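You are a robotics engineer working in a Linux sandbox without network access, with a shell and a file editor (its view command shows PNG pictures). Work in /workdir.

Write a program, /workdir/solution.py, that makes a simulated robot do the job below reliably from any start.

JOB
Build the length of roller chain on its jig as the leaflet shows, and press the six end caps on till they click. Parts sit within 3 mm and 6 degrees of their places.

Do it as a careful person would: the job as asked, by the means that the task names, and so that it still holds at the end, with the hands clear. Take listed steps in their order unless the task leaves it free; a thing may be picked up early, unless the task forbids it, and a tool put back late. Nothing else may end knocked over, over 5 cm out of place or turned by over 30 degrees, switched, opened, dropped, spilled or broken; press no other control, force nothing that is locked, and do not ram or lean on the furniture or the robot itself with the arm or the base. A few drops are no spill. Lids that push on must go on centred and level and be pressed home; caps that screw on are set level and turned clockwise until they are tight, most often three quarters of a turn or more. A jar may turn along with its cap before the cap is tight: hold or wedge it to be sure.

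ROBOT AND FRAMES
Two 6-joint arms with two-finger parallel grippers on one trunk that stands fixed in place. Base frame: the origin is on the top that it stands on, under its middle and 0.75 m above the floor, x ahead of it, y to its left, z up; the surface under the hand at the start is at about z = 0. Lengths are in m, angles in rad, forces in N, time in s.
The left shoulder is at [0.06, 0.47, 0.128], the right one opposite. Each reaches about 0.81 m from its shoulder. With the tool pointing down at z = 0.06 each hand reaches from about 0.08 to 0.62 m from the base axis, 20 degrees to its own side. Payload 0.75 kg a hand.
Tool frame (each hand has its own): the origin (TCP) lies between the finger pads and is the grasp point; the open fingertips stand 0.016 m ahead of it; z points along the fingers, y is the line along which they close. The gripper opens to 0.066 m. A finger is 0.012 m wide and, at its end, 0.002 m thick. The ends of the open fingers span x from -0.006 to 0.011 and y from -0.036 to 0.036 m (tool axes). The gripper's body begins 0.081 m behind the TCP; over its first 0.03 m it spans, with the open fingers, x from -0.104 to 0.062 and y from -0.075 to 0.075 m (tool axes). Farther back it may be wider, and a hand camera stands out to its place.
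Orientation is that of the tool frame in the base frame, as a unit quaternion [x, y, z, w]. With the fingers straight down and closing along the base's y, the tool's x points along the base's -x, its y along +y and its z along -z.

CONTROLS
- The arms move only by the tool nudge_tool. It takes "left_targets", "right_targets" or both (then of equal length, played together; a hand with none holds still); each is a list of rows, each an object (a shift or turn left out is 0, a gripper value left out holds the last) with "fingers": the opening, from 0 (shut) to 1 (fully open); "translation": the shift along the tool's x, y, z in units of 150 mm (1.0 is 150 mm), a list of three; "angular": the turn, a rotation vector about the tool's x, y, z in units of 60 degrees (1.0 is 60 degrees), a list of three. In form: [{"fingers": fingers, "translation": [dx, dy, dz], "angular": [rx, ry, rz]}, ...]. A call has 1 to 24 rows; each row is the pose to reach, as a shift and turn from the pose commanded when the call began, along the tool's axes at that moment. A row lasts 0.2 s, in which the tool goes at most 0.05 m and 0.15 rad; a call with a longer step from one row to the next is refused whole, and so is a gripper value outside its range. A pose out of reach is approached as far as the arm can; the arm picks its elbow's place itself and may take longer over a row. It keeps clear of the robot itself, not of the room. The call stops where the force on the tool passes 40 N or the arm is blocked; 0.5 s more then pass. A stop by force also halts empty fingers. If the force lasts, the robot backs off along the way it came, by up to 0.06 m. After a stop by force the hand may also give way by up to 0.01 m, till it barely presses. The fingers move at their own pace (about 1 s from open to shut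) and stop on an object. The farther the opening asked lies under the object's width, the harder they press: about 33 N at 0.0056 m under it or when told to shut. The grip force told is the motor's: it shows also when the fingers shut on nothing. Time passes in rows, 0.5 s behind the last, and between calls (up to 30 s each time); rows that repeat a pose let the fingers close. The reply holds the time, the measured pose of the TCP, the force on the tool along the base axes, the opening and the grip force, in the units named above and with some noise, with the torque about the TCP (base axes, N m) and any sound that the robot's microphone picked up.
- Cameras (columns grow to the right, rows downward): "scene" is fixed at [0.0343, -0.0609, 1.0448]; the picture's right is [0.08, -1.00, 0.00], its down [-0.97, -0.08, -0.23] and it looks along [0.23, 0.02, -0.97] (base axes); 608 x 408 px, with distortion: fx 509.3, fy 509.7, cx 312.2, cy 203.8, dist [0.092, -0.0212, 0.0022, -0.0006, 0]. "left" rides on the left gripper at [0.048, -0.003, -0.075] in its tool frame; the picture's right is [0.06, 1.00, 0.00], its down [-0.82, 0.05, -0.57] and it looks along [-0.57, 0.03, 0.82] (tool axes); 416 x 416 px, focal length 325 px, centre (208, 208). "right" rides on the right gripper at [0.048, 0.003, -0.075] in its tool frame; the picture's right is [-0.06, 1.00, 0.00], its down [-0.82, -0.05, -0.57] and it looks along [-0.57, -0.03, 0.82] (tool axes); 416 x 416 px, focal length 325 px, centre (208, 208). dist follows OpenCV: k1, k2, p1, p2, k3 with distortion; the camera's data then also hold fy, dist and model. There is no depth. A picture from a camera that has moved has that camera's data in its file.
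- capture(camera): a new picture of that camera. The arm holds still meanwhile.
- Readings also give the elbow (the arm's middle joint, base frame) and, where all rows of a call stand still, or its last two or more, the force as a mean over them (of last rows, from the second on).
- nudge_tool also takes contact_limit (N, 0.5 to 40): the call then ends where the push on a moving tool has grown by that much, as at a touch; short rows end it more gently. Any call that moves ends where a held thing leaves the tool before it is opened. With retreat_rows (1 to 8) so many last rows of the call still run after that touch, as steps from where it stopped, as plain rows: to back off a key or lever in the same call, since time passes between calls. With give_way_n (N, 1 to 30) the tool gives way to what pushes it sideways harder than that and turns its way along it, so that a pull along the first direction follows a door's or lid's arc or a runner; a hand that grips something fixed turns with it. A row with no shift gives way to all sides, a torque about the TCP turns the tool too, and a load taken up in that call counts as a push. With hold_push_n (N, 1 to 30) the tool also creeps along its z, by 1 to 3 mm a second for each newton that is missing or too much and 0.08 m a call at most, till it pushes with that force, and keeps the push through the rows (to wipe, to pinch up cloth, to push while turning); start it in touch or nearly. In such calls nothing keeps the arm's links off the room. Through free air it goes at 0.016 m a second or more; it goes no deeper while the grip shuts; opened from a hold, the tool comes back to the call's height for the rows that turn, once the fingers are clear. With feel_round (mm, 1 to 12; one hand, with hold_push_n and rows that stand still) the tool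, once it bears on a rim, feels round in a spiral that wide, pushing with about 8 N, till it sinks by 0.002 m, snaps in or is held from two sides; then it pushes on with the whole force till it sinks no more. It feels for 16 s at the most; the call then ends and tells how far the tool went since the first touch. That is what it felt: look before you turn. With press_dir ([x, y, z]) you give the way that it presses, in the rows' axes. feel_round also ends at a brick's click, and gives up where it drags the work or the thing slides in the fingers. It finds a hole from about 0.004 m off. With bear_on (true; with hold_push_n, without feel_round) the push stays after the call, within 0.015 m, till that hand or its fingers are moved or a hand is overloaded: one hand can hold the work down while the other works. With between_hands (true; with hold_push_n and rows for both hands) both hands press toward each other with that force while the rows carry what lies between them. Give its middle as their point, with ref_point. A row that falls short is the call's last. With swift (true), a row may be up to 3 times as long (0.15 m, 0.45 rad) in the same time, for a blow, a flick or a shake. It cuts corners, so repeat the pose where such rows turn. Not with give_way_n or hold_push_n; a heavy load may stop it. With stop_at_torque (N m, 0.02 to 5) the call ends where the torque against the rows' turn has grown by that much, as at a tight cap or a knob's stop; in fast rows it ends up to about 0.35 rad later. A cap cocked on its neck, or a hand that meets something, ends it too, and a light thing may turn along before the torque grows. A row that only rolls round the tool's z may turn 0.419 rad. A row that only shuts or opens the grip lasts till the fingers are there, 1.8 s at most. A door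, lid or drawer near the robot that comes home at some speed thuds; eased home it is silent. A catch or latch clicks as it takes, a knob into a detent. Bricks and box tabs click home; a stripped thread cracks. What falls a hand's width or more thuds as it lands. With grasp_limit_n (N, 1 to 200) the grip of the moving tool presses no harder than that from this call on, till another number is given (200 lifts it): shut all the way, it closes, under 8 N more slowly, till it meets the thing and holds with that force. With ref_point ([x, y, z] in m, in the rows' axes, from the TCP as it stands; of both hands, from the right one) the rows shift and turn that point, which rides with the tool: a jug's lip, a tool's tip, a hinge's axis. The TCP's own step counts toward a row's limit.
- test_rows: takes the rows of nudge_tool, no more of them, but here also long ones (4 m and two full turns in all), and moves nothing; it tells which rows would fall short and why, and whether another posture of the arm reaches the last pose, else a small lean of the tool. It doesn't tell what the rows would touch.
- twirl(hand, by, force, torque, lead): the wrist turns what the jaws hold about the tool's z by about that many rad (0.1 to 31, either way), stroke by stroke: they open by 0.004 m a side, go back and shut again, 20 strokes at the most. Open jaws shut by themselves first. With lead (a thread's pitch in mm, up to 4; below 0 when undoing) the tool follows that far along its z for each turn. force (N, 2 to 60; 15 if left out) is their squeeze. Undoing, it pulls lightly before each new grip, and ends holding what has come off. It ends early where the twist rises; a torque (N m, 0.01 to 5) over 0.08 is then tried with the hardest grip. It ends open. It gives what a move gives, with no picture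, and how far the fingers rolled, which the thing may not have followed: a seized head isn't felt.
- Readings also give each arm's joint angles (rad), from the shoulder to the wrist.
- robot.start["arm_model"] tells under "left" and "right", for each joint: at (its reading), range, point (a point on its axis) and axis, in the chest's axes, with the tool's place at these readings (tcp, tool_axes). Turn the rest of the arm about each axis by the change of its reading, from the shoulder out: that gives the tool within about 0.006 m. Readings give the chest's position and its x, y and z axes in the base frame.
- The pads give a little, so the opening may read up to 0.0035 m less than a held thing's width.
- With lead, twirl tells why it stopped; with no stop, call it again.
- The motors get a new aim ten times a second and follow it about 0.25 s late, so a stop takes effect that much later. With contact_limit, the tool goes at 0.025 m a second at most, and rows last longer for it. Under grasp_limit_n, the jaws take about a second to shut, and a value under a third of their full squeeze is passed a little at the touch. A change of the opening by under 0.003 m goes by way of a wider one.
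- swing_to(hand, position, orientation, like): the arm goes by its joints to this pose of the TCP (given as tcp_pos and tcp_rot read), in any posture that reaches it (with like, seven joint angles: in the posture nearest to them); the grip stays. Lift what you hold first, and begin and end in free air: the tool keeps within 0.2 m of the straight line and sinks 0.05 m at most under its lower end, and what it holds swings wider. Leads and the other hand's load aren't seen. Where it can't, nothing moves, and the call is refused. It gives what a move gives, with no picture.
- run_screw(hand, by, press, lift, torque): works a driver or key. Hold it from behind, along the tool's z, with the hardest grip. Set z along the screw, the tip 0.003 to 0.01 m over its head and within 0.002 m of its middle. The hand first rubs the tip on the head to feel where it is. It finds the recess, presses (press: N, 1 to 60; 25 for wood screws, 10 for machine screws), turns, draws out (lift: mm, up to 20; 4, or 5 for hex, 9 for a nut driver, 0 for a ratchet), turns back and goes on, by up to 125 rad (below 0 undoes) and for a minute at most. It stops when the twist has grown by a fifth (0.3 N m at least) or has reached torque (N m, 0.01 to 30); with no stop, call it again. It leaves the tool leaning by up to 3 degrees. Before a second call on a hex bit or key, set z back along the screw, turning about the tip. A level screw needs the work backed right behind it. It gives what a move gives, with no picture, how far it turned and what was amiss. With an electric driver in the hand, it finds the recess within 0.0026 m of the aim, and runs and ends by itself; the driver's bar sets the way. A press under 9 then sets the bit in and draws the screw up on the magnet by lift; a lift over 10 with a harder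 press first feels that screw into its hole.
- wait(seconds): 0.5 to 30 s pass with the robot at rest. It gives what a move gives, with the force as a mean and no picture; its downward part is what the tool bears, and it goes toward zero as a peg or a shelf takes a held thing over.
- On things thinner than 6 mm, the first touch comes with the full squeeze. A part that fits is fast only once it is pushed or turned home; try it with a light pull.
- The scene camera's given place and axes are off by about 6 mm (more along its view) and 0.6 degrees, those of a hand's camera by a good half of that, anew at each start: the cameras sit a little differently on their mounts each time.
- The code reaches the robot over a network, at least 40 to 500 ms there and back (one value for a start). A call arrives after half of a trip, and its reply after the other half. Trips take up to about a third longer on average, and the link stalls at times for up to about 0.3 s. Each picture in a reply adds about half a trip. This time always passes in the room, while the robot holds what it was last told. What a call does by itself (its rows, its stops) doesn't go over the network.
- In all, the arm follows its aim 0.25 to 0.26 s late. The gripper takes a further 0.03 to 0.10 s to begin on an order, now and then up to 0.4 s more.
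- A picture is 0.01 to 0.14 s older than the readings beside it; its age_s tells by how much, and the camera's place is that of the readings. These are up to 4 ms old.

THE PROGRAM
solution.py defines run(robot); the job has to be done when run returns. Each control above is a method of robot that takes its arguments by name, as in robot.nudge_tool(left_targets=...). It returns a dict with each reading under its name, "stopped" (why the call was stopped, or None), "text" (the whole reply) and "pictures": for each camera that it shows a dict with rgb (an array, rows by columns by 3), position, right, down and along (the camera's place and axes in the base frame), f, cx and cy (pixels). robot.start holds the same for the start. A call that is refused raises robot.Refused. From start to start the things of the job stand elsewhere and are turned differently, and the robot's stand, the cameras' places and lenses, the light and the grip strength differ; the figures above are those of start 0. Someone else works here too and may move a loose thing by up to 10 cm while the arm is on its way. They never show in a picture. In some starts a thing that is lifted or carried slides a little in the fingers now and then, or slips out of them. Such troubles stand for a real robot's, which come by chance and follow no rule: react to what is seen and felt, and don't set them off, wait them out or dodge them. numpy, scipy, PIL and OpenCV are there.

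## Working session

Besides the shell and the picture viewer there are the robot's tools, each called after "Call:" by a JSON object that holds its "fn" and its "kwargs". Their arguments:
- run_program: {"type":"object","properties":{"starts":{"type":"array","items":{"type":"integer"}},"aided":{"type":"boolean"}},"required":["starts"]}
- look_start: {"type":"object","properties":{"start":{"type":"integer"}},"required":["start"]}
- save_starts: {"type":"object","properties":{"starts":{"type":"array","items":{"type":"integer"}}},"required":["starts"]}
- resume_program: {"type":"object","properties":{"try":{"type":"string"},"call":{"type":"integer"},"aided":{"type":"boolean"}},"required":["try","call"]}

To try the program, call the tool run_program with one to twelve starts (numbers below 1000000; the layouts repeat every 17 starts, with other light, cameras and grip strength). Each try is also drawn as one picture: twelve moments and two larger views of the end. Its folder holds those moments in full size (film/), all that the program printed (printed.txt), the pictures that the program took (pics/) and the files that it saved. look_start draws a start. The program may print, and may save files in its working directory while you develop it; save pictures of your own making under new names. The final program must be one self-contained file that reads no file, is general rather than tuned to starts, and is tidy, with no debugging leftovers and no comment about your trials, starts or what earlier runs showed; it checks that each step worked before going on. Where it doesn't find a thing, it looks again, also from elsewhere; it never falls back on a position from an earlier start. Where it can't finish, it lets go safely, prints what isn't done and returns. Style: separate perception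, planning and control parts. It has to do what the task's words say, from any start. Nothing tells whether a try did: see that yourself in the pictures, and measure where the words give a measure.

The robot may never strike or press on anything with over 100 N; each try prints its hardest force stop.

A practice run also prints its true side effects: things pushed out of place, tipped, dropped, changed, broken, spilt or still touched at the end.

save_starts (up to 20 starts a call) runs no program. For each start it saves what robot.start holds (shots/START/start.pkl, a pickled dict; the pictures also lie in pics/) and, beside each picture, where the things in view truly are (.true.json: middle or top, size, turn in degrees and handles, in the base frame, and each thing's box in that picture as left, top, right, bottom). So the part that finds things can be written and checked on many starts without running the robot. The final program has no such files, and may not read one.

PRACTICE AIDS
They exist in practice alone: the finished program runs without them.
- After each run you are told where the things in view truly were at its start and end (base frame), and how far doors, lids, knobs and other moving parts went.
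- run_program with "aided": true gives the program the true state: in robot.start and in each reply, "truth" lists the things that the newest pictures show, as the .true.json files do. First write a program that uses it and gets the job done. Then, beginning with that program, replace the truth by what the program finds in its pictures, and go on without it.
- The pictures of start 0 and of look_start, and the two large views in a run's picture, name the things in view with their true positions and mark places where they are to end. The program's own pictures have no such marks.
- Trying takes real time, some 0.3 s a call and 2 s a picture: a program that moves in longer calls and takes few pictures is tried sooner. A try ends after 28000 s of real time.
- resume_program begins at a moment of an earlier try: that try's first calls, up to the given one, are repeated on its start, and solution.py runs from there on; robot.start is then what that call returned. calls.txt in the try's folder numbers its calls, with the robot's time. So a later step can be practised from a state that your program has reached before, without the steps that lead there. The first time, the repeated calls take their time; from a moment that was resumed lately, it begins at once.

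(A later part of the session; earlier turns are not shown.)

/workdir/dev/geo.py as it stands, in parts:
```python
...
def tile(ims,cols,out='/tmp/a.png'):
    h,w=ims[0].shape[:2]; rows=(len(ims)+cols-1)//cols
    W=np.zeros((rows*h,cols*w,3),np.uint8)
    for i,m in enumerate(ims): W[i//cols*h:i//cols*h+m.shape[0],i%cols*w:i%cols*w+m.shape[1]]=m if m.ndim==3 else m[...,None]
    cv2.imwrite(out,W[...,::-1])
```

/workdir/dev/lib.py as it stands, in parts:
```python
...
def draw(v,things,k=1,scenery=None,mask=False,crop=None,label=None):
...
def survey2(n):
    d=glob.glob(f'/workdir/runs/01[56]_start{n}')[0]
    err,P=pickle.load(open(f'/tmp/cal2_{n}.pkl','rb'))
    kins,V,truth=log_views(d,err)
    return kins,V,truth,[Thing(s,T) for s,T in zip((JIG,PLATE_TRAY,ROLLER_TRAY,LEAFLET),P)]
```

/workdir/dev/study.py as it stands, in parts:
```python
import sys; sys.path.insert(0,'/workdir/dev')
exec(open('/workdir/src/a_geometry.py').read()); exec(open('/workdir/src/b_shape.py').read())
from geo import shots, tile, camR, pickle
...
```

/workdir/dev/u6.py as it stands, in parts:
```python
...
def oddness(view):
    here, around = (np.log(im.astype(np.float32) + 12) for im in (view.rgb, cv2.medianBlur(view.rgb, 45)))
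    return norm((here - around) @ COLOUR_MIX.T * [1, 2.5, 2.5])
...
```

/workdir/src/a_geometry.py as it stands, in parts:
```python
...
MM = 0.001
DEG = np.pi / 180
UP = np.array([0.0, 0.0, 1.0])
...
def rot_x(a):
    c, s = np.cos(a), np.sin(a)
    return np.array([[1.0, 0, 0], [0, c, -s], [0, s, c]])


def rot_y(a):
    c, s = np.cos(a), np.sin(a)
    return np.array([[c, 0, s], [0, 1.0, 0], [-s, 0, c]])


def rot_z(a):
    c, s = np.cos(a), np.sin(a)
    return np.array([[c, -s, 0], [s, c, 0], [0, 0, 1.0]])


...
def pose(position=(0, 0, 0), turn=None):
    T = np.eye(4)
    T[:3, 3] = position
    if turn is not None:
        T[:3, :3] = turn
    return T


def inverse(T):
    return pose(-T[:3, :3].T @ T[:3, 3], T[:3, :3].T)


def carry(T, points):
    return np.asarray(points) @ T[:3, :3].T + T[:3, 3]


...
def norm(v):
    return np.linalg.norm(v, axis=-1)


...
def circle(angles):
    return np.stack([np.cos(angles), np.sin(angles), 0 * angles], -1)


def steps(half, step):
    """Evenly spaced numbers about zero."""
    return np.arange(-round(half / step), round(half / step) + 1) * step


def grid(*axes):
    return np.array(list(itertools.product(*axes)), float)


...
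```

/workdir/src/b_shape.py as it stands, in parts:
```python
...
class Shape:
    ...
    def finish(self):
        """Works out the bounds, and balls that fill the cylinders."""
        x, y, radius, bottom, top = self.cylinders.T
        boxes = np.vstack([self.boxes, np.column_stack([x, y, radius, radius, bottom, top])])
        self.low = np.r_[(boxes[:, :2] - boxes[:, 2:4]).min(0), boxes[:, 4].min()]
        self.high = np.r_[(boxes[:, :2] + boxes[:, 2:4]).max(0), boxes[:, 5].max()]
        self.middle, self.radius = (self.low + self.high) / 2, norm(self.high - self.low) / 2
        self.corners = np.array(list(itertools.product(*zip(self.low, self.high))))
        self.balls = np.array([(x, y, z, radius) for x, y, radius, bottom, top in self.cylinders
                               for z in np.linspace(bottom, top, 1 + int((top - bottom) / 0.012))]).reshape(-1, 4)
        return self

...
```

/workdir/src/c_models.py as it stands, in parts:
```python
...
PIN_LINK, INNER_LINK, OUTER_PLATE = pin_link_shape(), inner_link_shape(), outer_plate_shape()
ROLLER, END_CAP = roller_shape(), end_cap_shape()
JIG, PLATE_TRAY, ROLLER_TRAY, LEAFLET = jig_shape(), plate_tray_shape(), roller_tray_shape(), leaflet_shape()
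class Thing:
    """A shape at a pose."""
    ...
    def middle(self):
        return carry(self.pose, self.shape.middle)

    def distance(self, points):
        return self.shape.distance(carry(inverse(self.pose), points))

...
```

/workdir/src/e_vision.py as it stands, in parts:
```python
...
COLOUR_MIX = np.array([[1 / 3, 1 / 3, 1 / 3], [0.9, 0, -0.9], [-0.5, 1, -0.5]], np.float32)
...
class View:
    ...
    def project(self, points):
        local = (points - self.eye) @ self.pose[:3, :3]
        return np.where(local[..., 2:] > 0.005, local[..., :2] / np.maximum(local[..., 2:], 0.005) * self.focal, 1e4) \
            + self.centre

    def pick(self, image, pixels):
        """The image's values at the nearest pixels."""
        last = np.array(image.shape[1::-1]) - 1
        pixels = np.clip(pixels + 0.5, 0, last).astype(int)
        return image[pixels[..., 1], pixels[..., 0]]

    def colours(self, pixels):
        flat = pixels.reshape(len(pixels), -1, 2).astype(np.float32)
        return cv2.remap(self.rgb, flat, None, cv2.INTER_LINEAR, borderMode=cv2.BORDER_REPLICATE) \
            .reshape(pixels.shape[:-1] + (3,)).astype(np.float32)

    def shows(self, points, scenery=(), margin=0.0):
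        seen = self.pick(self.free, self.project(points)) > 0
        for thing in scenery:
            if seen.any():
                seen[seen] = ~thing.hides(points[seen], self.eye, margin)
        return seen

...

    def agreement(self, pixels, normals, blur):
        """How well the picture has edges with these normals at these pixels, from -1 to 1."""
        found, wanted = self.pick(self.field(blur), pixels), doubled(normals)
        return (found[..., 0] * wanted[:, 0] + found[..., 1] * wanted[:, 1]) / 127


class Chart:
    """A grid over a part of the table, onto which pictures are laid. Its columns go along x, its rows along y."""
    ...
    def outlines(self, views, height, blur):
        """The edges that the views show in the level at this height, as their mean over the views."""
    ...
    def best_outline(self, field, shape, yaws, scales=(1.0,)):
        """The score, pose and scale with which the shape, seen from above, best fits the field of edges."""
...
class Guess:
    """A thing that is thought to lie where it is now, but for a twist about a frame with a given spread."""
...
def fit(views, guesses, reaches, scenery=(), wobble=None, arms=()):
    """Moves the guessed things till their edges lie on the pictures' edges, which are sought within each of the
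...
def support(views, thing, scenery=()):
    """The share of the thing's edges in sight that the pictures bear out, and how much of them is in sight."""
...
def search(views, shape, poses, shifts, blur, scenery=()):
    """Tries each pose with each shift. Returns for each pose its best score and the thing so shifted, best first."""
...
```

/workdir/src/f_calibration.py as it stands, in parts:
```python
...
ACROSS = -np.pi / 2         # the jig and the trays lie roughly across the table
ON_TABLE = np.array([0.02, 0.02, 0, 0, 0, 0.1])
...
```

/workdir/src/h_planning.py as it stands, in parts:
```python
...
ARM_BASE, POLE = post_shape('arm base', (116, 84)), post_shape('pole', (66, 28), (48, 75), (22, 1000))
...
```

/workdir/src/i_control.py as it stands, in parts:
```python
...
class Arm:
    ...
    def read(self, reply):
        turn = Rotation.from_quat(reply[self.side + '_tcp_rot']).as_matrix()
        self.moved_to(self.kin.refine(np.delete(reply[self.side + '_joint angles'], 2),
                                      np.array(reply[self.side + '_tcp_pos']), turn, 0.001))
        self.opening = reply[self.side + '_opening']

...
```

View /tmp/a.png

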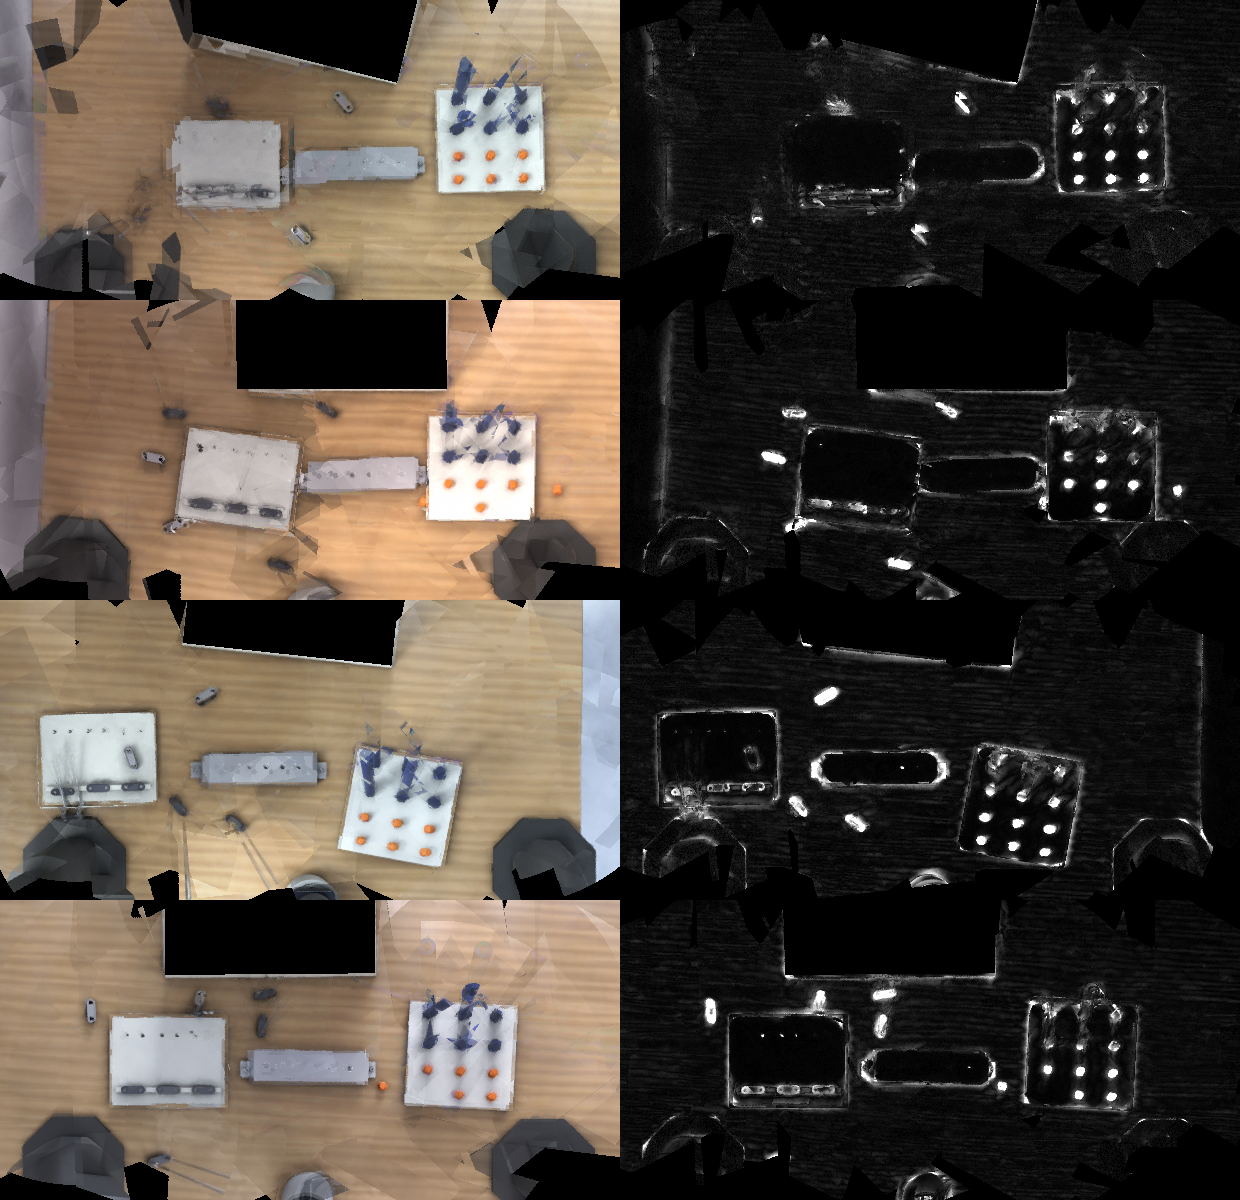

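```bash
cd /workdir/dev; cat > u7.py <<'E'
from lib import *
# colour statistics at true part places
out={}
for n in range(102,119):
    if n in (103,107,108): continue
    kins,V,truth,F=survey2(n)
    for t in truth:
        if t['name'] not in ('pin link','inner link','outer plate','conveyor roller','end cap'): continue
        P=np.array(t['centre'],float)
        if t['name']=='pin link':
            if t['tilt']>5: continue
            P[2]=0.01
        cs=[v.colours(v.project(P[None]))[0] for v in V if v.shows(P[None],F[3:])[0] and norm(v.eye-P)<0.45]
        if len(cs)<2: print('few',n,t['name'],P,len(cs)); continue
        c=np.median(cs,0)+5; out.setdefault(t['name'],[]).append([c[0]/c[1],c[2]/c[0],c[1],len(cs)])
    for P in np.array([[0.4,0.5,0],[0.2,-0.1,0],[0.42,-0.5,0]]):
        for v in V:
            if v.shows(P[None],F)[0]: c=v.colours(v.project(P[None]))[0]+5; out.setdefault('wood',[]).append([c[0]/c[1],c[2]/c[0],c[1],0])
for k,a in out.items(): print(k,len(a)); print(np.percentile(a,[0,5,50,95,100],axis=0).T)
E
python u7.py
```

```text
few 109 end cap [ 0.17 -0.22  0.02] 1
few 113 pin link [0.08 0.3  0.01] 1
pin link 39
[[  0.82   0.89   0.98   1.04   1.11]
 [  0.92   0.99   1.14   1.29   1.54]
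 [ 53.    55.95  71.5  110.45 127.  ]
 [  2.     3.     8.    22.1   25.  ]]
outer plate 42
[[  0.81   0.83   0.96   1.01   1.02]
 [  1.03   1.06   1.18   1.47   1.51]
 [ 37.    56.45  86.75 107.9  144.  ]
 [  2.     2.05   5.     9.95  11.  ]]
inner link 28
[[  0.84   0.9    0.98   1.04   1.04]
 [  0.98   1.     1.09   1.28   1.41]
 [ 77.   102.97 152.   212.32 246.  ]
 [  3.     3.     6.    21.    22.  ]]
conveyor roller 84
[[ 0.82  0.85  0.9   0.95  0.97]
 [ 1.38  1.47  1.65  1.87  1.99]
 [50.5  53.15 65.5  83.42 97.  ]
 [ 3.    4.    6.   10.   12.  ]]
end cap 39
[[  1.42   1.51   1.73   1.93   1.97]
 [  0.21   0.22   0.32   0.43   0.52]
 [ 83.   105.45 132.5  165.4  172.  ]
 [  2.     2.9    6.    10.1   15.  ]]
wood 478
[[  0.82   0.93   1.17   1.23   1.3 ]
 [  0.54   0.62   0.69   1.55   2.08]
 [ 38.    66.   142.   189.15 223.  ]
 [  0.     0.     0.     0.     0.  ]]
```

```bash
cd /workdir; python - <<'E'
s=open('src/e_vision.py').read()
s=s.replace('''    def agreement(self, pixels''','''    def oddness(self):
        """How far each pixel's colour is from that of its surroundings."""
        here, around = (np.log(image + np.float32(12)) for image in (self.rgb, cv2.medianBlur(self.rgb, 51)))
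        return norm((here - around) @ COLOUR_MIX.T * np.float32([1, 2.5, 2.5]))

    def agreement(self, pixels''')
open('src/e_vision.py','w').write(s)
E
cat > src/g_find.py <<'E'


# ======================================================================================================
# Perception: finding the trays, the leaflet and the parts
# ======================================================================================================

TABLE_LOW, TABLE_HIGH = np.array([-0.03, -0.68]), np.array([0.68, 0.68])
SIGHT_RANGE = 0.45


def find_tray(views, shape, low, high, scenery=()):
    """The tray within these bounds, or None."""
    chart = Chart(low, high, 2 * MM)
    _, T, _ = chart.best_outline(chart.outlines(views, 16 * MM, 2 * MM), shape, ACROSS + steps(44, 2) * DEG)
    tray = Thing(shape, T)
    fit(views, [Guess(tray, ON_TABLE)], (6, 4, 2), scenery)
    return tray, support(views, tray, scenery)


def find_leaflet(views, scenery=()):
    poses = [pose([0.5, 0, 6 * MM], rot_z(ACROSS + yaw) @ rot_x(-30 * DEG)) for yaw in steps(27, 3) * DEG]
    leaflet = search(views, LEAFLET, poses, grid(steps(0.12, 0.006), steps(0.25, 0.01), [0]), 3, scenery)[0][1]
    fit(views, [Guess(leaflet, [0.02, 0.02, 0, 0, 0, 0.1], pose(leaflet.pose[:3, 3]))], (10, 6, 4, 2), scenery)
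    return leaflet, support(views, leaflet, scenery)


def floor_height(points, fixtures):
    """The height of the table, or of the fixture, under each point."""
    height = np.zeros(len(points))
    for thing in fixtures:
        own = carry(inverse(thing.pose), points)
        for x, y, a, b, _, top in thing.shape.boxes if thing.pose[2, 2] > 0.99 else ():
            height = np.maximum(height, top * ((np.abs(own[:, 0] - x) < a) & (np.abs(own[:, 1] - y) < b)))
    return height


def odd_spots(views, low, high, fixtures):
    """Places just above the table or a fixture where the views agree that something lies, the clearest first."""
    chart = Chart(low, high, 2.5 * MM)
    shape = chart.places.shape[:2]
    points = chart.places.reshape(-1, 3)
    points[:, 2] = np.minimum(floor_height(points, fixtures), 0.018) + 7 * MM
    votes = np.full((len(views), len(points)), np.inf, np.float32)
    for row, view in zip(votes, views):
        pixels = view.project(points)
        seen = (view.pick(view.free, pixels) > 0) & (norm(points - view.eye) < SIGHT_RANGE)
        row[seen] = view.pick(view.oddness(), pixels[seen])
    count = np.isfinite(votes).sum(0)
    agreed = np.where(count > 1, np.take_along_axis(np.sort(votes, 0), count[None] // 4, 0)[0], 0).reshape(shape)
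    solid = cv2.GaussianBlur(cv2.morphologyEx(cv2.blur(np.minimum(agreed, 0.8), (2, 2)), cv2.MORPH_OPEN, np.ones((3, 3))), (0, 0), 2).ravel()
    order = np.argsort(-solid)
    return points[order[solid[order] > 0.1]], solid[order[solid[order] > 0.1]]
E
cd dev; cat > u8.py <<'E'
from lib import *
NAMES={'pin link':PIN_LINK,'inner link':INNER_LINK,'outer plate':OUTER_PLATE,'conveyor roller':ROLLER,'end cap':END_CAP}
for n in range(102,119):
    if n in (103,107,108): continue
    kins,V,truth,F=survey2(n); V=V[:30]; t0=time.time()
    P,s=odd_spots(V,(0,-0.62),(0.6,0.62),F); t0=time.time()-t0
    body=[Thing(POLE,pose())]+[Thing(ARM_BASE,pose([0.06,y,0])) for y in(0.47,-0.47)]
    ok=np.min([b.distance(P) for b in body+F[3:]],0)>0.003; P,s=P[ok],s[ok]
    T=[t for t in truth if t['name'] in NAMES]
    w=[(s[norm(P[:,:2]-t['centre'][:2])<0.012].max(initial=0),t['name'],t['centre']) for t in T]
    peaks=[]
    while len(P):
        peaks.append((s[0],P[0])); k=norm(P-P[0])>0.015; P,s=P[k],s[k]
    false=[(a,p) for a,p in peaks if min(norm(p[:2]-t['centre'][:2]) for t in T)>0.03]
    print(n,'%.1fs'%t0,len(T),len(peaks),'false',[sum(a>th for a,p in false) for th in (0.1,0.15,0.2,0.3,0.4)],[(round(float(a),2),b,c) for a,b,c in sorted(w)[:2]])
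E
python u8.py
```

```text
102 1.0s 16 359 false [np.int64(233), np.int64(132), np.int64(73), np.int64(21), np.int64(5)] [(0.16, 'outer plate', [0.132, 0.271, 0.025]), (0.3, 'conveyor roller', [0.365, -0.442, 0.07])]
104 0.8s 18 417 false [np.int64(273), np.int64(167), np.int64(92), np.int64(23), np.int64(8)] [(0.26, 'pin link', [0.502, 0.122, 0.006]), (0.29, 'conveyor roller', [0.374, -0.439, 0.07])]
105 0.8s 16 414 false [np.int64(283), np.int64(171), np.int64(82), np.int64(28), np.int64(10)] [(0.26, 'conveyor roller', [0.392, -0.453, 0.07]), (0.3, 'conveyor roller', [0.382, -0.389, 0.07])]
106 0.8s 17 340 false [np.int64(206), np.int64(124), np.int64(78), np.int64(33), np.int64(12)] [(0.23, 'conveyor roller', [0.239, -0.207, 0.07]), (0.27, 'conveyor roller', [0.222, -0.27, 0.07])]
109 0.8s 16 364 false [np.int64(247), np.int64(142), np.int64(90), np.int64(28), np.int64(10)] [(0.13, 'end cap', [0.175, -0.223, 0.023]), (0.18, 'inner link', [0.226, 0.371, 0.023])]
110 0.8s 16 354 false [np.int64(240), np.int64(165), np.int64(104), np.int64(34), np.int64(16)] [(0.13, 'inner link', [0.283, 0.356, 0.023]), (0.26, 'outer plate', [0.226, 0.352, 0.025])]
111 0.8s 17 370 false [np.int64(229), np.int64(159), np.int64(92), np.int64(28), np.int64(14)] [(0.24, 'inner link', [0.361, 0.408, 0.023]), (0.34, 'conveyor roller', [0.344, -0.271, 0.07])]
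112 0.7s 17 368 false [np.int64(234), np.int64(144), np.int64(74), np.int64(26), np.int64(13)] [(0.2, 'outer plate', [0.203, 0.353, 0.025]), (0.28, 'conveyor roller', [0.319, -0.166, 0.07])]
113 0.8s 19 348 false [np.int64(211), np.int64(109), np.int64(57), np.int64(19), np.int64(5)] [(0.1, 'pin link', [0.077, 0.299, 0.073]), (0.25, 'conveyor roller', [0.371, -0.309, 0.07])]
114 0.9s 16 404 false [np.int64(270), np.int64(142), np.int64(67), np.int64(16), np.int64(8)] [(0.35, 'outer plate', [0.174, 0.138, 0.025]), (0.35, 'outer plate', [0.17, 0.208, 0.025])]
115 0.8s 16 399 false [np.int64(273), np.int64(153), np.int64(71), np.int64(15), np.int64(7)] [(0.22, 'outer plate', [0.128, 0.188, 0.025]), (0.24, 'conveyor roller', [0.348, -0.386, 0.07])]
116 0.9s 18 374 false [np.int64(238), np.int64(140), np.int64(80), np.int64(23), np.int64(6)] [(0.23, 'outer plate', [0.217, 0.38, 0.025]), (0.26, 'conveyor roller', [0.371, -0.146, 0.07])]
117 0.8s 16 362 false [np.int64(233), np.int64(156), np.int64(89), np.int64(32), np.int64(9)] [(0.18, 'outer plate', [0.212, 0.33, 0.025]), (0.33, 'conveyor roller', [0.343, -0.345, 0.07])]
118 0.8s 18 370 false [np.int64(228), np.int64(133), np.int64(73), np.int64(21), np.int64(5)] [(0.25, 'outer plate', [0.202, 0.28, 0.025]), (0.28, 'conveyor roller', [0.377, -0.426, 0.07])]
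```

```bash
cd /workdir; python - <<'E'
s=open('src/e_vision.py').read()
i=s.index("    def oddness(self):"); j=s.index("    def agreement(self, pixels")
s=s[:i]+'''    def cover(self, solids, grow):
        """The pixels covered by the convex solids, each given by points; grown or shrunk by so many pixels."""
        mask = np.zeros_like(self.free)
        for points in solids:
            pixels = self.project(points[(points - self.eye) @ self.pose[:3, 2] > 0.01])
            if len(pixels) > 2:
                cv2.fillConvexPoly(mask, cv2.convexHull(np.round(pixels).astype(np.int32)), 1)
        return (cv2.dilate if grow > 0 else cv2.erode)(mask, np.ones((2 * abs(grow) + 1,) * 2, np.uint8)) > 0

    def oddness(self, fixtures, others):
        """How unlike the table or the fixture's top each pixel is; infinite where known things cover it."""
        free = (self.free > 0) & ~self.cover([solid for thing in others for solid in thing.solids()], 3)
        surfaces = [free & ~self.cover([solid for thing in fixtures for solid in thing.solids()], 3)]
        for thing in fixtures:
            body = thing.solids()[0]
            surfaces.append(free & self.cover([body[body[:, 2] > body[:, 2].max() - MM]], -2))
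        odd = np.full(self.free.shape, np.inf, np.float32)
        for mask in surfaces:
            if mask.sum() > 1500:
                filled = np.where(mask[..., None], self.rgb, np.median(self.rgb[mask][::7], 0).astype(np.uint8))
                around = cv2.resize(cv2.medianBlur(filled[::4, ::4], 21), mask.shape[::-1])
                unlike = np.log((filled + np.float32(12)) / (around + np.float32(12))) @ COLOUR_MIX.T
                odd[mask] = cv2.blur(np.minimum(norm(unlike * np.float32([1, 2.5, 2.5])), 0.8), (5, 5))[mask]
        return odd

'''+s[j:]
open('src/e_vision.py','w').write(s)
s=open('src/b_shape.py').read()
s=s.replace('''        self.balls = np.array([(x, y, z, radius)''','''        self.solids = [grid(*(np.linspace(low, high, 2 + int((high - low) / 0.04)) for low, high in
                              ((x - a, x + a), (y - b, y + b), (bottom, top)))) for x, y, a, b, bottom, top in self.boxes]
        self.solids += [np.vstack([[x, y, z] + radius * circle(np.arange(12) * np.pi / 6)
                                   for z in np.linspace(bottom, top, 2 + int((top - bottom) / 0.04))])
                        for x, y, radius, bottom, top in self.cylinders]
        self.balls = np.array([(x, y, z, radius)''').replace("Works out the bounds, and balls that fill the cylinders.","Works out the bounds, points all over each box and cylinder, and balls that fill the cylinders.")
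open('src/b_shape.py','w').write(s)
s=open('src/c_models.py').read()
s=s.replace('''    def distance(self, points):''','''    def solids(self):
        return [carry(self.pose, points) for points in self.shape.solids]

    def distance(self, points):''')
open('src/c_models.py','w').write(s)
s=open('src/g_find.py').read()
s=s[:s.index("def odd_spots")]+'''def odd_spots(views, low, high, fixtures, others):
    """Places just above the table or a fixture where the views agree that something lies, the clearest first."""
    chart = Chart(low, high, 2.5 * MM)
    points = chart.places.reshape(-1, 3)
    points[:, 2] = floor_height(points, fixtures)
    points[:, 2] = np.minimum(points[:, 2] + 7 * MM, 25 * MM)
    votes = np.array([np.where(norm(points - view.eye) < SIGHT_RANGE,
                               view.pick(view.oddness(fixtures, others), view.project(points)), np.inf) for view in views])
    count = np.isfinite(votes).sum(0)
    agreed = np.where(count > 1, np.take_along_axis(np.sort(votes, 0), count[None] // 4, 0)[0], 0)
    solid = cv2.GaussianBlur(agreed.reshape(chart.places.shape[:2]), (0, 0), 2).ravel()
    global DBG; DBG = solid.reshape(chart.places.shape[:2])
    order = np.argsort(-solid)
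    return points[order[solid[order] > 0.1]], solid[order[solid[order] > 0.1]]
'''
open('src/g_find.py','w').write(s)
E
cd dev; cat > u8.py <<'E'
from lib import *
import lib
NAMES={'pin link':PIN_LINK,'inner link':INNER_LINK,'outer plate':OUTER_PLATE,'conveyor roller':ROLLER,'end cap':END_CAP}
body=[Thing(POLE,pose())]+[Thing(ARM_BASE,pose([0.06,y,0])) for y in(0.47,-0.47)]
ims=[]
for n in range(102,119):
    if n in (103,107,108): continue
    kins,V,truth,F=survey2(n); V=V[:30]; t0=time.time()
    P,s=odd_spots(V,(0,-0.62),(0.6,0.62),F[:3],body+F[3:]); t0=time.time()-t0
    ims.append(top(np.clip(lib.DBG.T*500,0,255).astype(np.uint8)))
    T=[t for t in truth if t['name'] in NAMES]
    w=[(s[norm(P[:,:2]-t['centre'][:2])<0.012].max(initial=0),t['name'],t['centre']) for t in T]
    peaks=[]
    while len(P):
        peaks.append((s[0],P[0])); k=norm(P-P[0])>0.015; P,s=P[k],s[k]
    false=[(a,p) for a,p in peaks if min(norm(p[:2]-t['centre'][:2]) for t in T)>0.03]
    print(n,'%.1fs'%t0,len(T),len(peaks),'false',[int(sum(a>th for a,p in false)) for th in (0.1,0.15,0.2,0.3,0.4)],[(round(float(a),2),b,c) for a,b,c in sorted(w)[:2]])
tile(ims[:12],3)
E
python u8.py
```

```text
102 1.1s 16 336 false [204, 85, 38, 11, 4] [(0.58, 'outer plate', [0.132, 0.271, 0.025]), (0.64, 'end cap', [0.192, -0.421, 0.023])]
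104 1.0s 18 400 false [263, 107, 54, 19, 8] [(0.23, 'end cap', [0.2, -0.45, 0.023]), (0.38, 'pin link', [0.502, 0.122, 0.006])]
105 1.0s 16 415 false [276, 132, 60, 11, 6] [(0.65, 'pin link', [0.106, 0.31, 0.073]), (0.66, 'end cap', [0.212, -0.348, 0.023])]
106 0.9s 17 324 false [194, 63, 29, 5, 5] [(0.45, 'outer plate', [0.215, 0.424, 0.025]), (0.63, 'outer plate', [0.213, 0.354, 0.025])]
109 0.9s 16 292 false [163, 61, 16, 4, 4] [(0.18, 'end cap', [0.175, -0.223, 0.023]), (0.33, 'inner link', [0.226, 0.371, 0.023])]
110 0.8s 16 318 false [199, 86, 39, 8, 6] [(0.29, 'inner link', [0.283, 0.356, 0.023]), (0.5, 'outer plate', [0.224, 0.422, 0.025])]
111 0.9s 17 343 false [200, 76, 24, 10, 4] [(0.29, 'inner link', [0.361, 0.408, 0.023]), (0.68, 'end cap', [0.184, -0.341, 0.023])]
112 0.9s 17 291 false [152, 35, 17, 9, 3] [(0.58, 'outer plate', [0.203, 0.353, 0.025]), (0.61, 'end cap', [0.162, -0.241, 0.023])]
113 0.9s 19 316 false [174, 56, 15, 4, 3] [(0.0, 'pin link', [0.077, 0.299, 0.073]), (0.54, 'outer plate', [0.217, 0.21, 0.025])]
114 0.9s 16 447 false [307, 145, 52, 8, 5] [(0.56, 'outer plate', [0.174, 0.138, 0.025]), (0.57, 'outer plate', [0.166, 0.277, 0.025])]
115 0.8s 16 425 false [290, 121, 49, 7, 5] [(0.55, 'outer plate', [0.152, 0.122, 0.025]), (0.58, 'outer plate', [0.128, 0.188, 0.025])]
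116 0.8s 18 365 false [217, 98, 42, 11, 9] [(0.49, 'outer plate', [0.217, 0.38, 0.025]), (0.62, 'outer plate', [0.217, 0.45, 0.025])]
117 0.9s 16 325 false [185, 68, 23, 5, 4] [(0.59, 'outer plate', [0.212, 0.33, 0.025]), (0.66, 'end cap', [0.187, -0.301, 0.023])]
118 0.9s 18 346 false [201, 64, 24, 3, 2] [(0.59, 'outer plate', [0.202, 0.28, 0.025]), (0.62, 'end cap', [0.203, -0.428, 0.023])]
```

View /tmp/a.png

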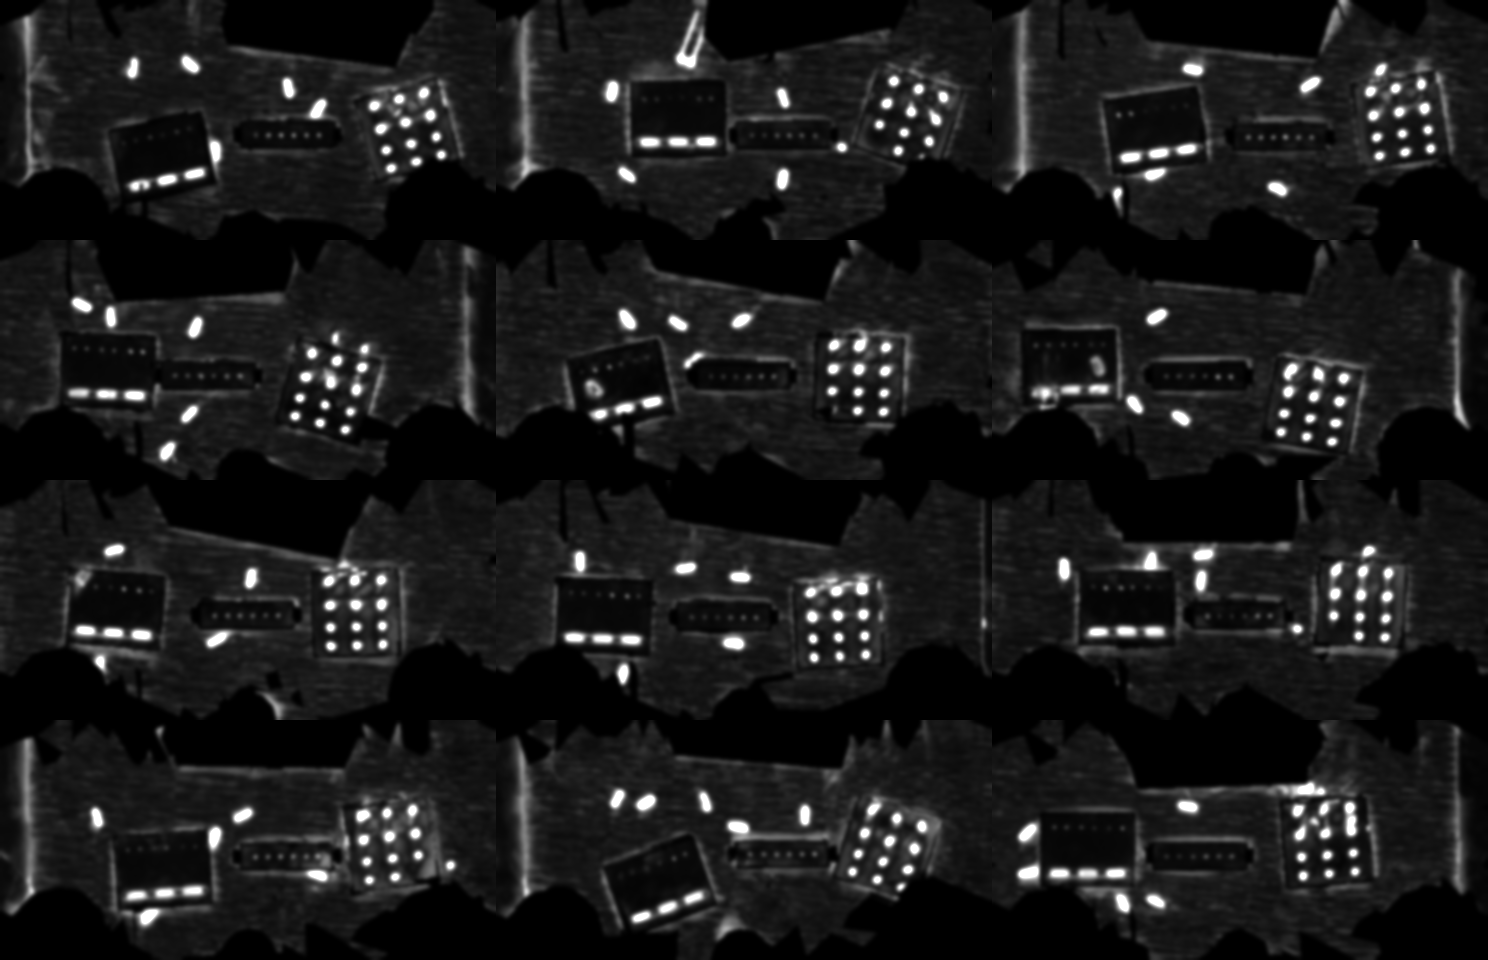

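```bash
cd /workdir; python - <<'E'
s=open('src/g_find.py').read()
s=s[:s.index("    global DBG")]+'''    order = np.argsort(-solid)
    return points[order[solid[order] > 0.2]]


def views_of(views, point, scenery, most):
    """The nearest of the views that show the point."""
    showing = [view for view in views if norm(view.eye - point) < SIGHT_RANGE and view.shows(point[None], scenery)[0]]
    return sorted(showing, key=lambda view: norm(view.eye - point))[:most]


QUARTER = np.pi / 2
# How each part may lie: its turn, the yaws to try, and its point that is looked for. First the usual ways, then others.
USUAL_RESTS = [(PIN_LINK, np.eye(3), np.arange(0, 180, 10), 10), (INNER_LINK, np.eye(3), np.arange(0, 180, 12), 7),
               (OUTER_PLATE, np.eye(3), np.arange(0, 180, 12), 1), (ROLLER, np.eye(3), [0], 0), (END_CAP, np.eye(3), [0], 7),
               (END_CAP, rot_x(np.pi), [0], 7), (END_CAP, rot_x(QUARTER), np.arange(0, 360, 20), 7)]
OTHER_RESTS = [(INNER_LINK, rot_x(QUARTER), np.arange(0, 180, 12), 7), (ROLLER, rot_x(QUARTER), np.arange(0, 180, 5), 54)] \\
    + [(shape, turn, np.arange(0, 360, 15), height) for shape, height in ((INNER_LINK, 7), (OUTER_PLATE, 1))
       for turn in (rot_y(20 * DEG), rot_x(25 * DEG))] \\
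    + [(PIN_LINK, rot_x(lean * DEG), np.arange(0, 360, 5), 10) for lean in (100, 92, 83, 73)]


def suits(shape, colour):
    red, green, blue = colour + 5
    if shape is END_CAP:
        return red > 1.33 * green
    return blue > 1.25 * red if shape is ROLLER else red < 1.2 * green and blue < 1.7 * red


def refit(views, part, scenery, reaches=(4, 2.5, 1.5), tilt=0.01):
    fit(views, [Guess(part, [4 * MM, 4 * MM, 1 * MM + 0.02 * tilt, tilt, tilt, 0.15])], reaches, scenery)
    return support(views, part, scenery)


def identify(views, spot, rests, fixtures, scenery, tilt):
    """The part that best explains what the views show at this spot, with the weight of the evidence for it."""
    colour = np.median([view.colours(view.project(spot[None]))[0] for view in views], 0)
    floors = np.unique(floor_height(spot + grid(steps(0.01, 0.01), steps(0.01, 0.01), [0]), fixtures))
    shifts = grid(steps(0.012, 0.002), steps(0.012, 0.002), floors)
    trials = []
    for shape, turn, yaws, height in rests:
        if suits(shape, colour):
            lowest = (np.vstack(shape.solids) @ turn[2]).min()
            offset = pose(-turn[:, 2] * [1, 1, 0] * height * MM - lowest * UP, turn)
            poses = [pose(spot * [1, 1, 0], rot_z(yaw * DEG)) @ offset for yaw in yaws]
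            trials.append(search(views[:4], shape, poses, shifts, 1.2, scenery)[0])
    best = (0.0, 0.0, None)
    for _, part in sorted(trials, key=lambda trial: -trial[0])[:4]:
        share, amount = refit(views, part, scenery, tilt=tilt)
        if (share - 0.3) * amount > best[0]:
            best = (share - 0.3) * amount, share, part
    return best
'''
open('src/g_find.py','w').write(s)
E
cd dev; cat > u9.py <<'E'
from lib import *
NAMES={'pin link':PIN_LINK,'inner link':INNER_LINK,'outer plate':OUTER_PLATE,'conveyor roller':ROLLER,'end cap':END_CAP}
body=[Thing(POLE,pose())]+[Thing(ARM_BASE,pose([0.06,y,0])) for y in(0.47,-0.47)]
res={}
for n in map(int,sys.argv[1:]):
    kins,V,truth,F=survey2(n); V=V[:30]; t0=time.time()
    P=odd_spots(V,(0,-0.62),(0.6,0.62),F[:3],body+F[3:]); found=[]; T=[t for t in truth if t['name'] in NAMES]; k=0
    while len(P):
        p=P[0]; sc=F+found; W=views_of(V,p,sc,6); P=P[norm(P-p)>0.014]
        if len(W)<2: continue
        ev,sh,part=identify(W,p,USUAL_RESTS,F[:3],sc,0.01); k+=1
        if part is None: continue
        d,t=min(((norm(part.middle[:2]-t['centre'][:2]),t) for t in T),key=lambda e:e[0])
        good=d<0.009 and NAMES[t['name']] is part.shape and abs(part.middle[2]-t['centre'][2])<0.003 and t['tilt']<5
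        res.setdefault((part.shape.name,bool(good)),[]).append(sh)
        if not good and sh>0.4 or good and sh<0.5: print('  ',n,'good' if good else 'BAD',part.shape.name,'%.2f %.0f'%(sh,ev),len(W),part.middle*1000,'%.0f'%(np.arccos(part.pose[2,2])/DEG),'|',t['name'],'%.0f'%(d*1000),t['tilt'])
        if sh>0.5: found.append(part); P=P[part.distance(P)>0.008]
    print(n,len(found),k,'%.1fs'%(time.time()-t0))
for k in sorted(res): print(k,len(res[k]),np.percentile(res[k],[0,10,50,90,100]))
E
(python u9.py 102 104 105 106 109 110 111 > /tmp/o1 &  python u9.py 112 113 114 115 116 117 118 > /tmp/o2; wait); cat /tmp/o1 /tmp/o2
```

```text
   102 BAD inner link 0.96 52 5 [ 350.56 -479.89    6.96] 0 | conveyor roller 41 0
   102 BAD inner link 0.96 54 5 [ 351.19 -479.76    7.05] 0 | conveyor roller 40 0
   102 good pin link 0.47 17 2 [436.98 140.94  73.04] 0 | pin link 5 0
   102 BAD inner link 0.90 41 4 [ 368.77 -380.71    8.57] 0 | conveyor roller 21 0
   102 BAD inner link 0.87 59 4 [ 379.68 -472.14    7.1 ] 0 | conveyor roller 34 0
   102 BAD inner link 0.96 45 4 [ 350.93 -479.84    7.07] 0 | conveyor roller 40 0
   102 BAD outer plate 0.67 24 4 [ 327.39 -181.36    0.58] 0 | inner link 7 0
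   102 BAD inner link 0.94 34 4 [ 323.05 -487.31    7.05] 0 | conveyor roller 34 0
102 18 100 39.9s
104 11 115 29.5s
   105 BAD outer plate 0.50 16 4 [428.98 112.94   1.58] 0 | pin link 7 0
   105 BAD outer plate 0.56 19 4 [428.51 115.29   1.12] 0 | pin link 5 0
   105 BAD inner link 0.97 38 3 [ 392.46 -486.84    6.62] 1 | conveyor roller 34 0
   105 BAD inner link 0.96 39 4 [ 392.49 -486.84    6.6 ] 1 | conveyor roller 34 0
   105 BAD inner link 0.72 18 2 [ 406.97 -454.82    6.15] 0 | conveyor roller 15 0
105 19 118 46.0s
   106 BAD outer plate 0.63 16 5 [ 197.46 -298.67    2.11] 0 | conveyor roller 38 0
   106 BAD inner link 0.76 20 2 [ 304.35 -268.79    5.85] 0 | conveyor roller 29 0
   106 BAD inner link 0.85 11 4 [ 333.21 -158.3     7.43] 0 | conveyor roller 19 0
106 14 76 24.5s
   109 BAD inner link 0.76 8 3 [ 352.5 -226.5    7. ] 0 | conveyor roller 16 0
109 13 77 19.3s
   110 BAD outer plate 0.63 11 3 [408.63 206.8    0.94] 0 | inner link 2 0
   110 BAD outer plate 0.40 13 4 [157.99 140.29   1.35] 0 | pin link 9 0
   110 BAD inner link 0.87 38 4 [ 283.78 -192.34    8.17] 0 | conveyor roller 18 0
   110 BAD outer plate 0.42 14 4 [188.98 256.73   1.46] 0 | pin link 6 0
   110 BAD inner link 0.76 36 4 [ 278.89 -220.77    5.97] 0 | conveyor roller 27 0
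   110 BAD inner link 0.70 43 6 [ 271.18 -268.06    5.86] 0 | conveyor roller 18 0
   110 BAD inner link 0.72 35 6 [ 276.14 -235.79    7.78] 0 | conveyor roller 33 0
   110 BAD outer plate 0.41 20 5 [225.79 338.29  17.41] 0 | outer plate 14 0
110 18 91 42.1s
   111 good pin link 0.40 14 4 [350.63 -10.21  73.03] 0 | pin link 1 0
   111 BAD inner link 0.97 8 3 [ 365.48 -298.49    7.02] 0 | conveyor roller 35 0
   111 BAD inner link 0.96 12 3 [ 361.48 -186.84    8.01] 0 | conveyor roller 27 0
   111 BAD inner link 0.83 2 4 [ 359.57 -226.68    7.  ] 0 | conveyor roller 26 0
   111 good inner link 0.37 27 5 [358.04 412.61  22.26] 0 | inner link 5 0
   111 BAD inner link 0.44 7 3 [ 367.5  -331.28    7.1 ] 0 | conveyor roller 22 0
111 16 89 36.8s
('end cap', True) 1 [0.82 0.82 0.82 0.82 0.82]
('inner link', False) 29 [0.31 0.32 0.76 0.96 0.97]
('inner link', True) 22 [0.37 0.58 0.82 0.87 0.89]
('outer plate', False) 16 [0.31 0.32 0.39 0.63 0.67]
('pin link', False) 3 [0.3  0.32 0.38 0.38 0.38]
('pin link', True) 24 [0.4  0.56 0.7  0.76 0.78]
('roller', True) 42 [0.66 0.76 0.82 0.87 0.89]
   112 BAD outer plate 0.46 2 2 [ 339.5 -233.     1.1] 0 | conveyor roller 17 0
   112 BAD inner link 0.46 4 2 [ 337.94 -317.89    6.97] 0 | conveyor roller 24 0
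   112 BAD outer plate 0.98 7 2 [ 343.53 -309.55    1.08] 0 | conveyor roller 21 0
   112 BAD inner link 0.88 10 3 [ 338.58 -253.69    7.15] 0 | conveyor roller 28 0
   112 BAD outer plate 0.83 6 2 [ 339.09 -221.35    1.11] 0 | conveyor roller 19 0
   112 good inner link 0.34 9 4 [198.15  19.95   7.15] 0 | inner link 9 0
   112 BAD inner link 0.82 5 2 [ 332.71 -200.06    7.05] 0 | conveyor roller 32 0
   112 BAD outer plate 0.63 5 3 [ 318.54 -294.25   17.14] 0 | conveyor roller 9 0
   112 BAD inner link 0.87 9 3 [ 336.72 -224.53    6.92] 0 | conveyor roller 15 0
   112 BAD inner link 0.97 7 4 [ 332.43 -155.54    6.99] 0 | conveyor roller 17 0
   112 good pin link 0.41 29 4 [381.78 143.67  73.33] 0 | pin link 2 0
   112 BAD inner link 0.75 18 4 [ 341.66 -271.      7.14] 0 | conveyor roller 29 0
   112 good inner link 0.37 7 2 [113.44 305.12   7.14] 0 | inner link 4 0
112 24 90 36.6s
   113 BAD outer plate 0.50 13 4 [414.69  86.54   1.85] 0 | pin link 7 0
   113 BAD inner link 0.42 44 6 [345.48  96.29   5.25] 0 | pin link 4 0
113 13 85 29.7s
   114 BAD end cap 0.82 96 4 [ 235.66 -507.26    7.93] 0 | conveyor roller 116 0
   114 good inner link 0.40 8 2 [112.83 252.04   6.8 ] 0 | inner link 5 0
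   114 BAD inner link 0.48 12 3 [126.28 232.52   6.97] 0 | inner link 19 0
   114 BAD outer plate 0.64 49 3 [111.46 245.33  14.97] 0 | inner link 3 0
   114 good inner link 0.48 7 2 [112.77 243.93   6.83] 0 | inner link 3 0
   114 good inner link 0.41 40 6 [298.91  84.58   6.98] 0 | inner link 8 0
   114 BAD pin link 0.42 19 3 [ 219.09 -194.75   72.75] 0 | pin link 21 0
   114 BAD outer plate 0.56 6 4 [ 286.32 -160.73    1.24] 0 | pin link 76 0
   114 BAD outer plate 0.40 7 4 [364.98  10.28   1.21] 0 | pin link 3 0
   114 BAD inner link 0.77 17 5 [ 225.5 -460.     7. ] 0 | end cap 93 0
114 20 117 47.6s
   115 BAD inner link 0.94 6 2 [ 392.14 -318.79    7.02] 0 | conveyor roller 25 0
   115 BAD inner link 0.78 6 4 [ 325.46 -475.01    7.8 ] 0 | conveyor roller 27 0
   115 BAD inner link 0.86 9 5 [ 190. -333.    7.] 0 | end cap 5 0
   115 BAD inner link 0.60 15 4 [ 345.37 -466.46    6.59] 0 | conveyor roller 25 0
115 15 121 30.0s
   116 good pin link 0.49 92 6 [381.95 128.54  72.75] 0 | pin link 1 0
   116 good pin link 0.49 92 6 [381.93 128.52  72.77] 0 | pin link 1 0
   116 BAD outer plate 0.94 8 2 [ 396.69 -192.95    1.15] 0 | conveyor roller 26 0
   116 BAD inner link 0.92 2 2 [ 390.03 -235.04    6.9 ] 0 | conveyor roller 28 0
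116 12 111 27.9s
   117 BAD outer plate 0.47 13 4 [397.46 -11.11   1.91] 0 | pin link 9 0
   117 BAD inner link 0.42 17 3 [199.43  19.39   6.62] 0 | inner link 10 0
   117 BAD outer plate 0.51 16 4 [210.48 147.06  -0.6 ] 0 | outer plate 43 0
   117 BAD outer plate 0.48 20 5 [409.85 310.85   2.05] 0 | pin link 4 0
   117 good pin link 0.33 10 5 [310.49 422.38  72.35] 0 | pin link 7 0
117 15 85 34.3s
   118 BAD outer plate 0.40 8 6 [209.71 335.7    1.9 ] 0 | inner link 21 0
   118 BAD inner link 0.41 21 3 [200.76 341.77   7.75] 0 | inner link 11 0
118 16 83 36.3s
('end cap', False) 1 [0.82 0.82 0.82 0.82 0.82]
('end cap', True) 1 [0.83 0.83 0.83 0.83 0.83]
('inner link', False) 28 [0.3  0.33 0.42 0.89 0.97]
('inner link', True) 32 [0.34 0.42 0.8  0.89 0.89]
('outer plate', False) 19 [0.3  0.31 0.47 0.85 0.98]
('pin link', False) 9 [0.3  0.31 0.36 0.4  0.42]
('pin link', True) 30 [0.33 0.49 0.66 0.72 0.75]
('roller', True) 42 [0.68 0.74 0.81 0.86 0.88]
```

```bash
cd /workdir/dev; cat > u10.py <<'E'
from lib import *
kins,V,truth,F=survey2(112); V=V[:30]
p=np.array([0.158,-0.176,0.023]); W=views_of(V,p,F,6)
print([v.colours(v.project(p[None]))[0] for v in W])
print(np.unique(floor_height(p + grid(steps(0.01, 0.01), steps(0.01, 0.01), [0]), F[:3])))
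c=Thing(END_CAP,pose([0.158,-0.176,0.016])); print(refit(W,c,F),c.pose[:3,3])
print(identify(W,p,USUAL_RESTS,F[:3],F,0.01))
tile([draw(v,[c],4,F,crop=(p,200)) for v in W],6)
E
python u10.py
```

```text
[array([223., 116.,  49.], dtype=float32), array([161.,  84.,  48.], dtype=float32)]
[0.02]
(np.float64(0.8081902608642568), np.float64(70.6)) [ 0.16 -0.18  0.02]
(0.0, 0.0, None)
```

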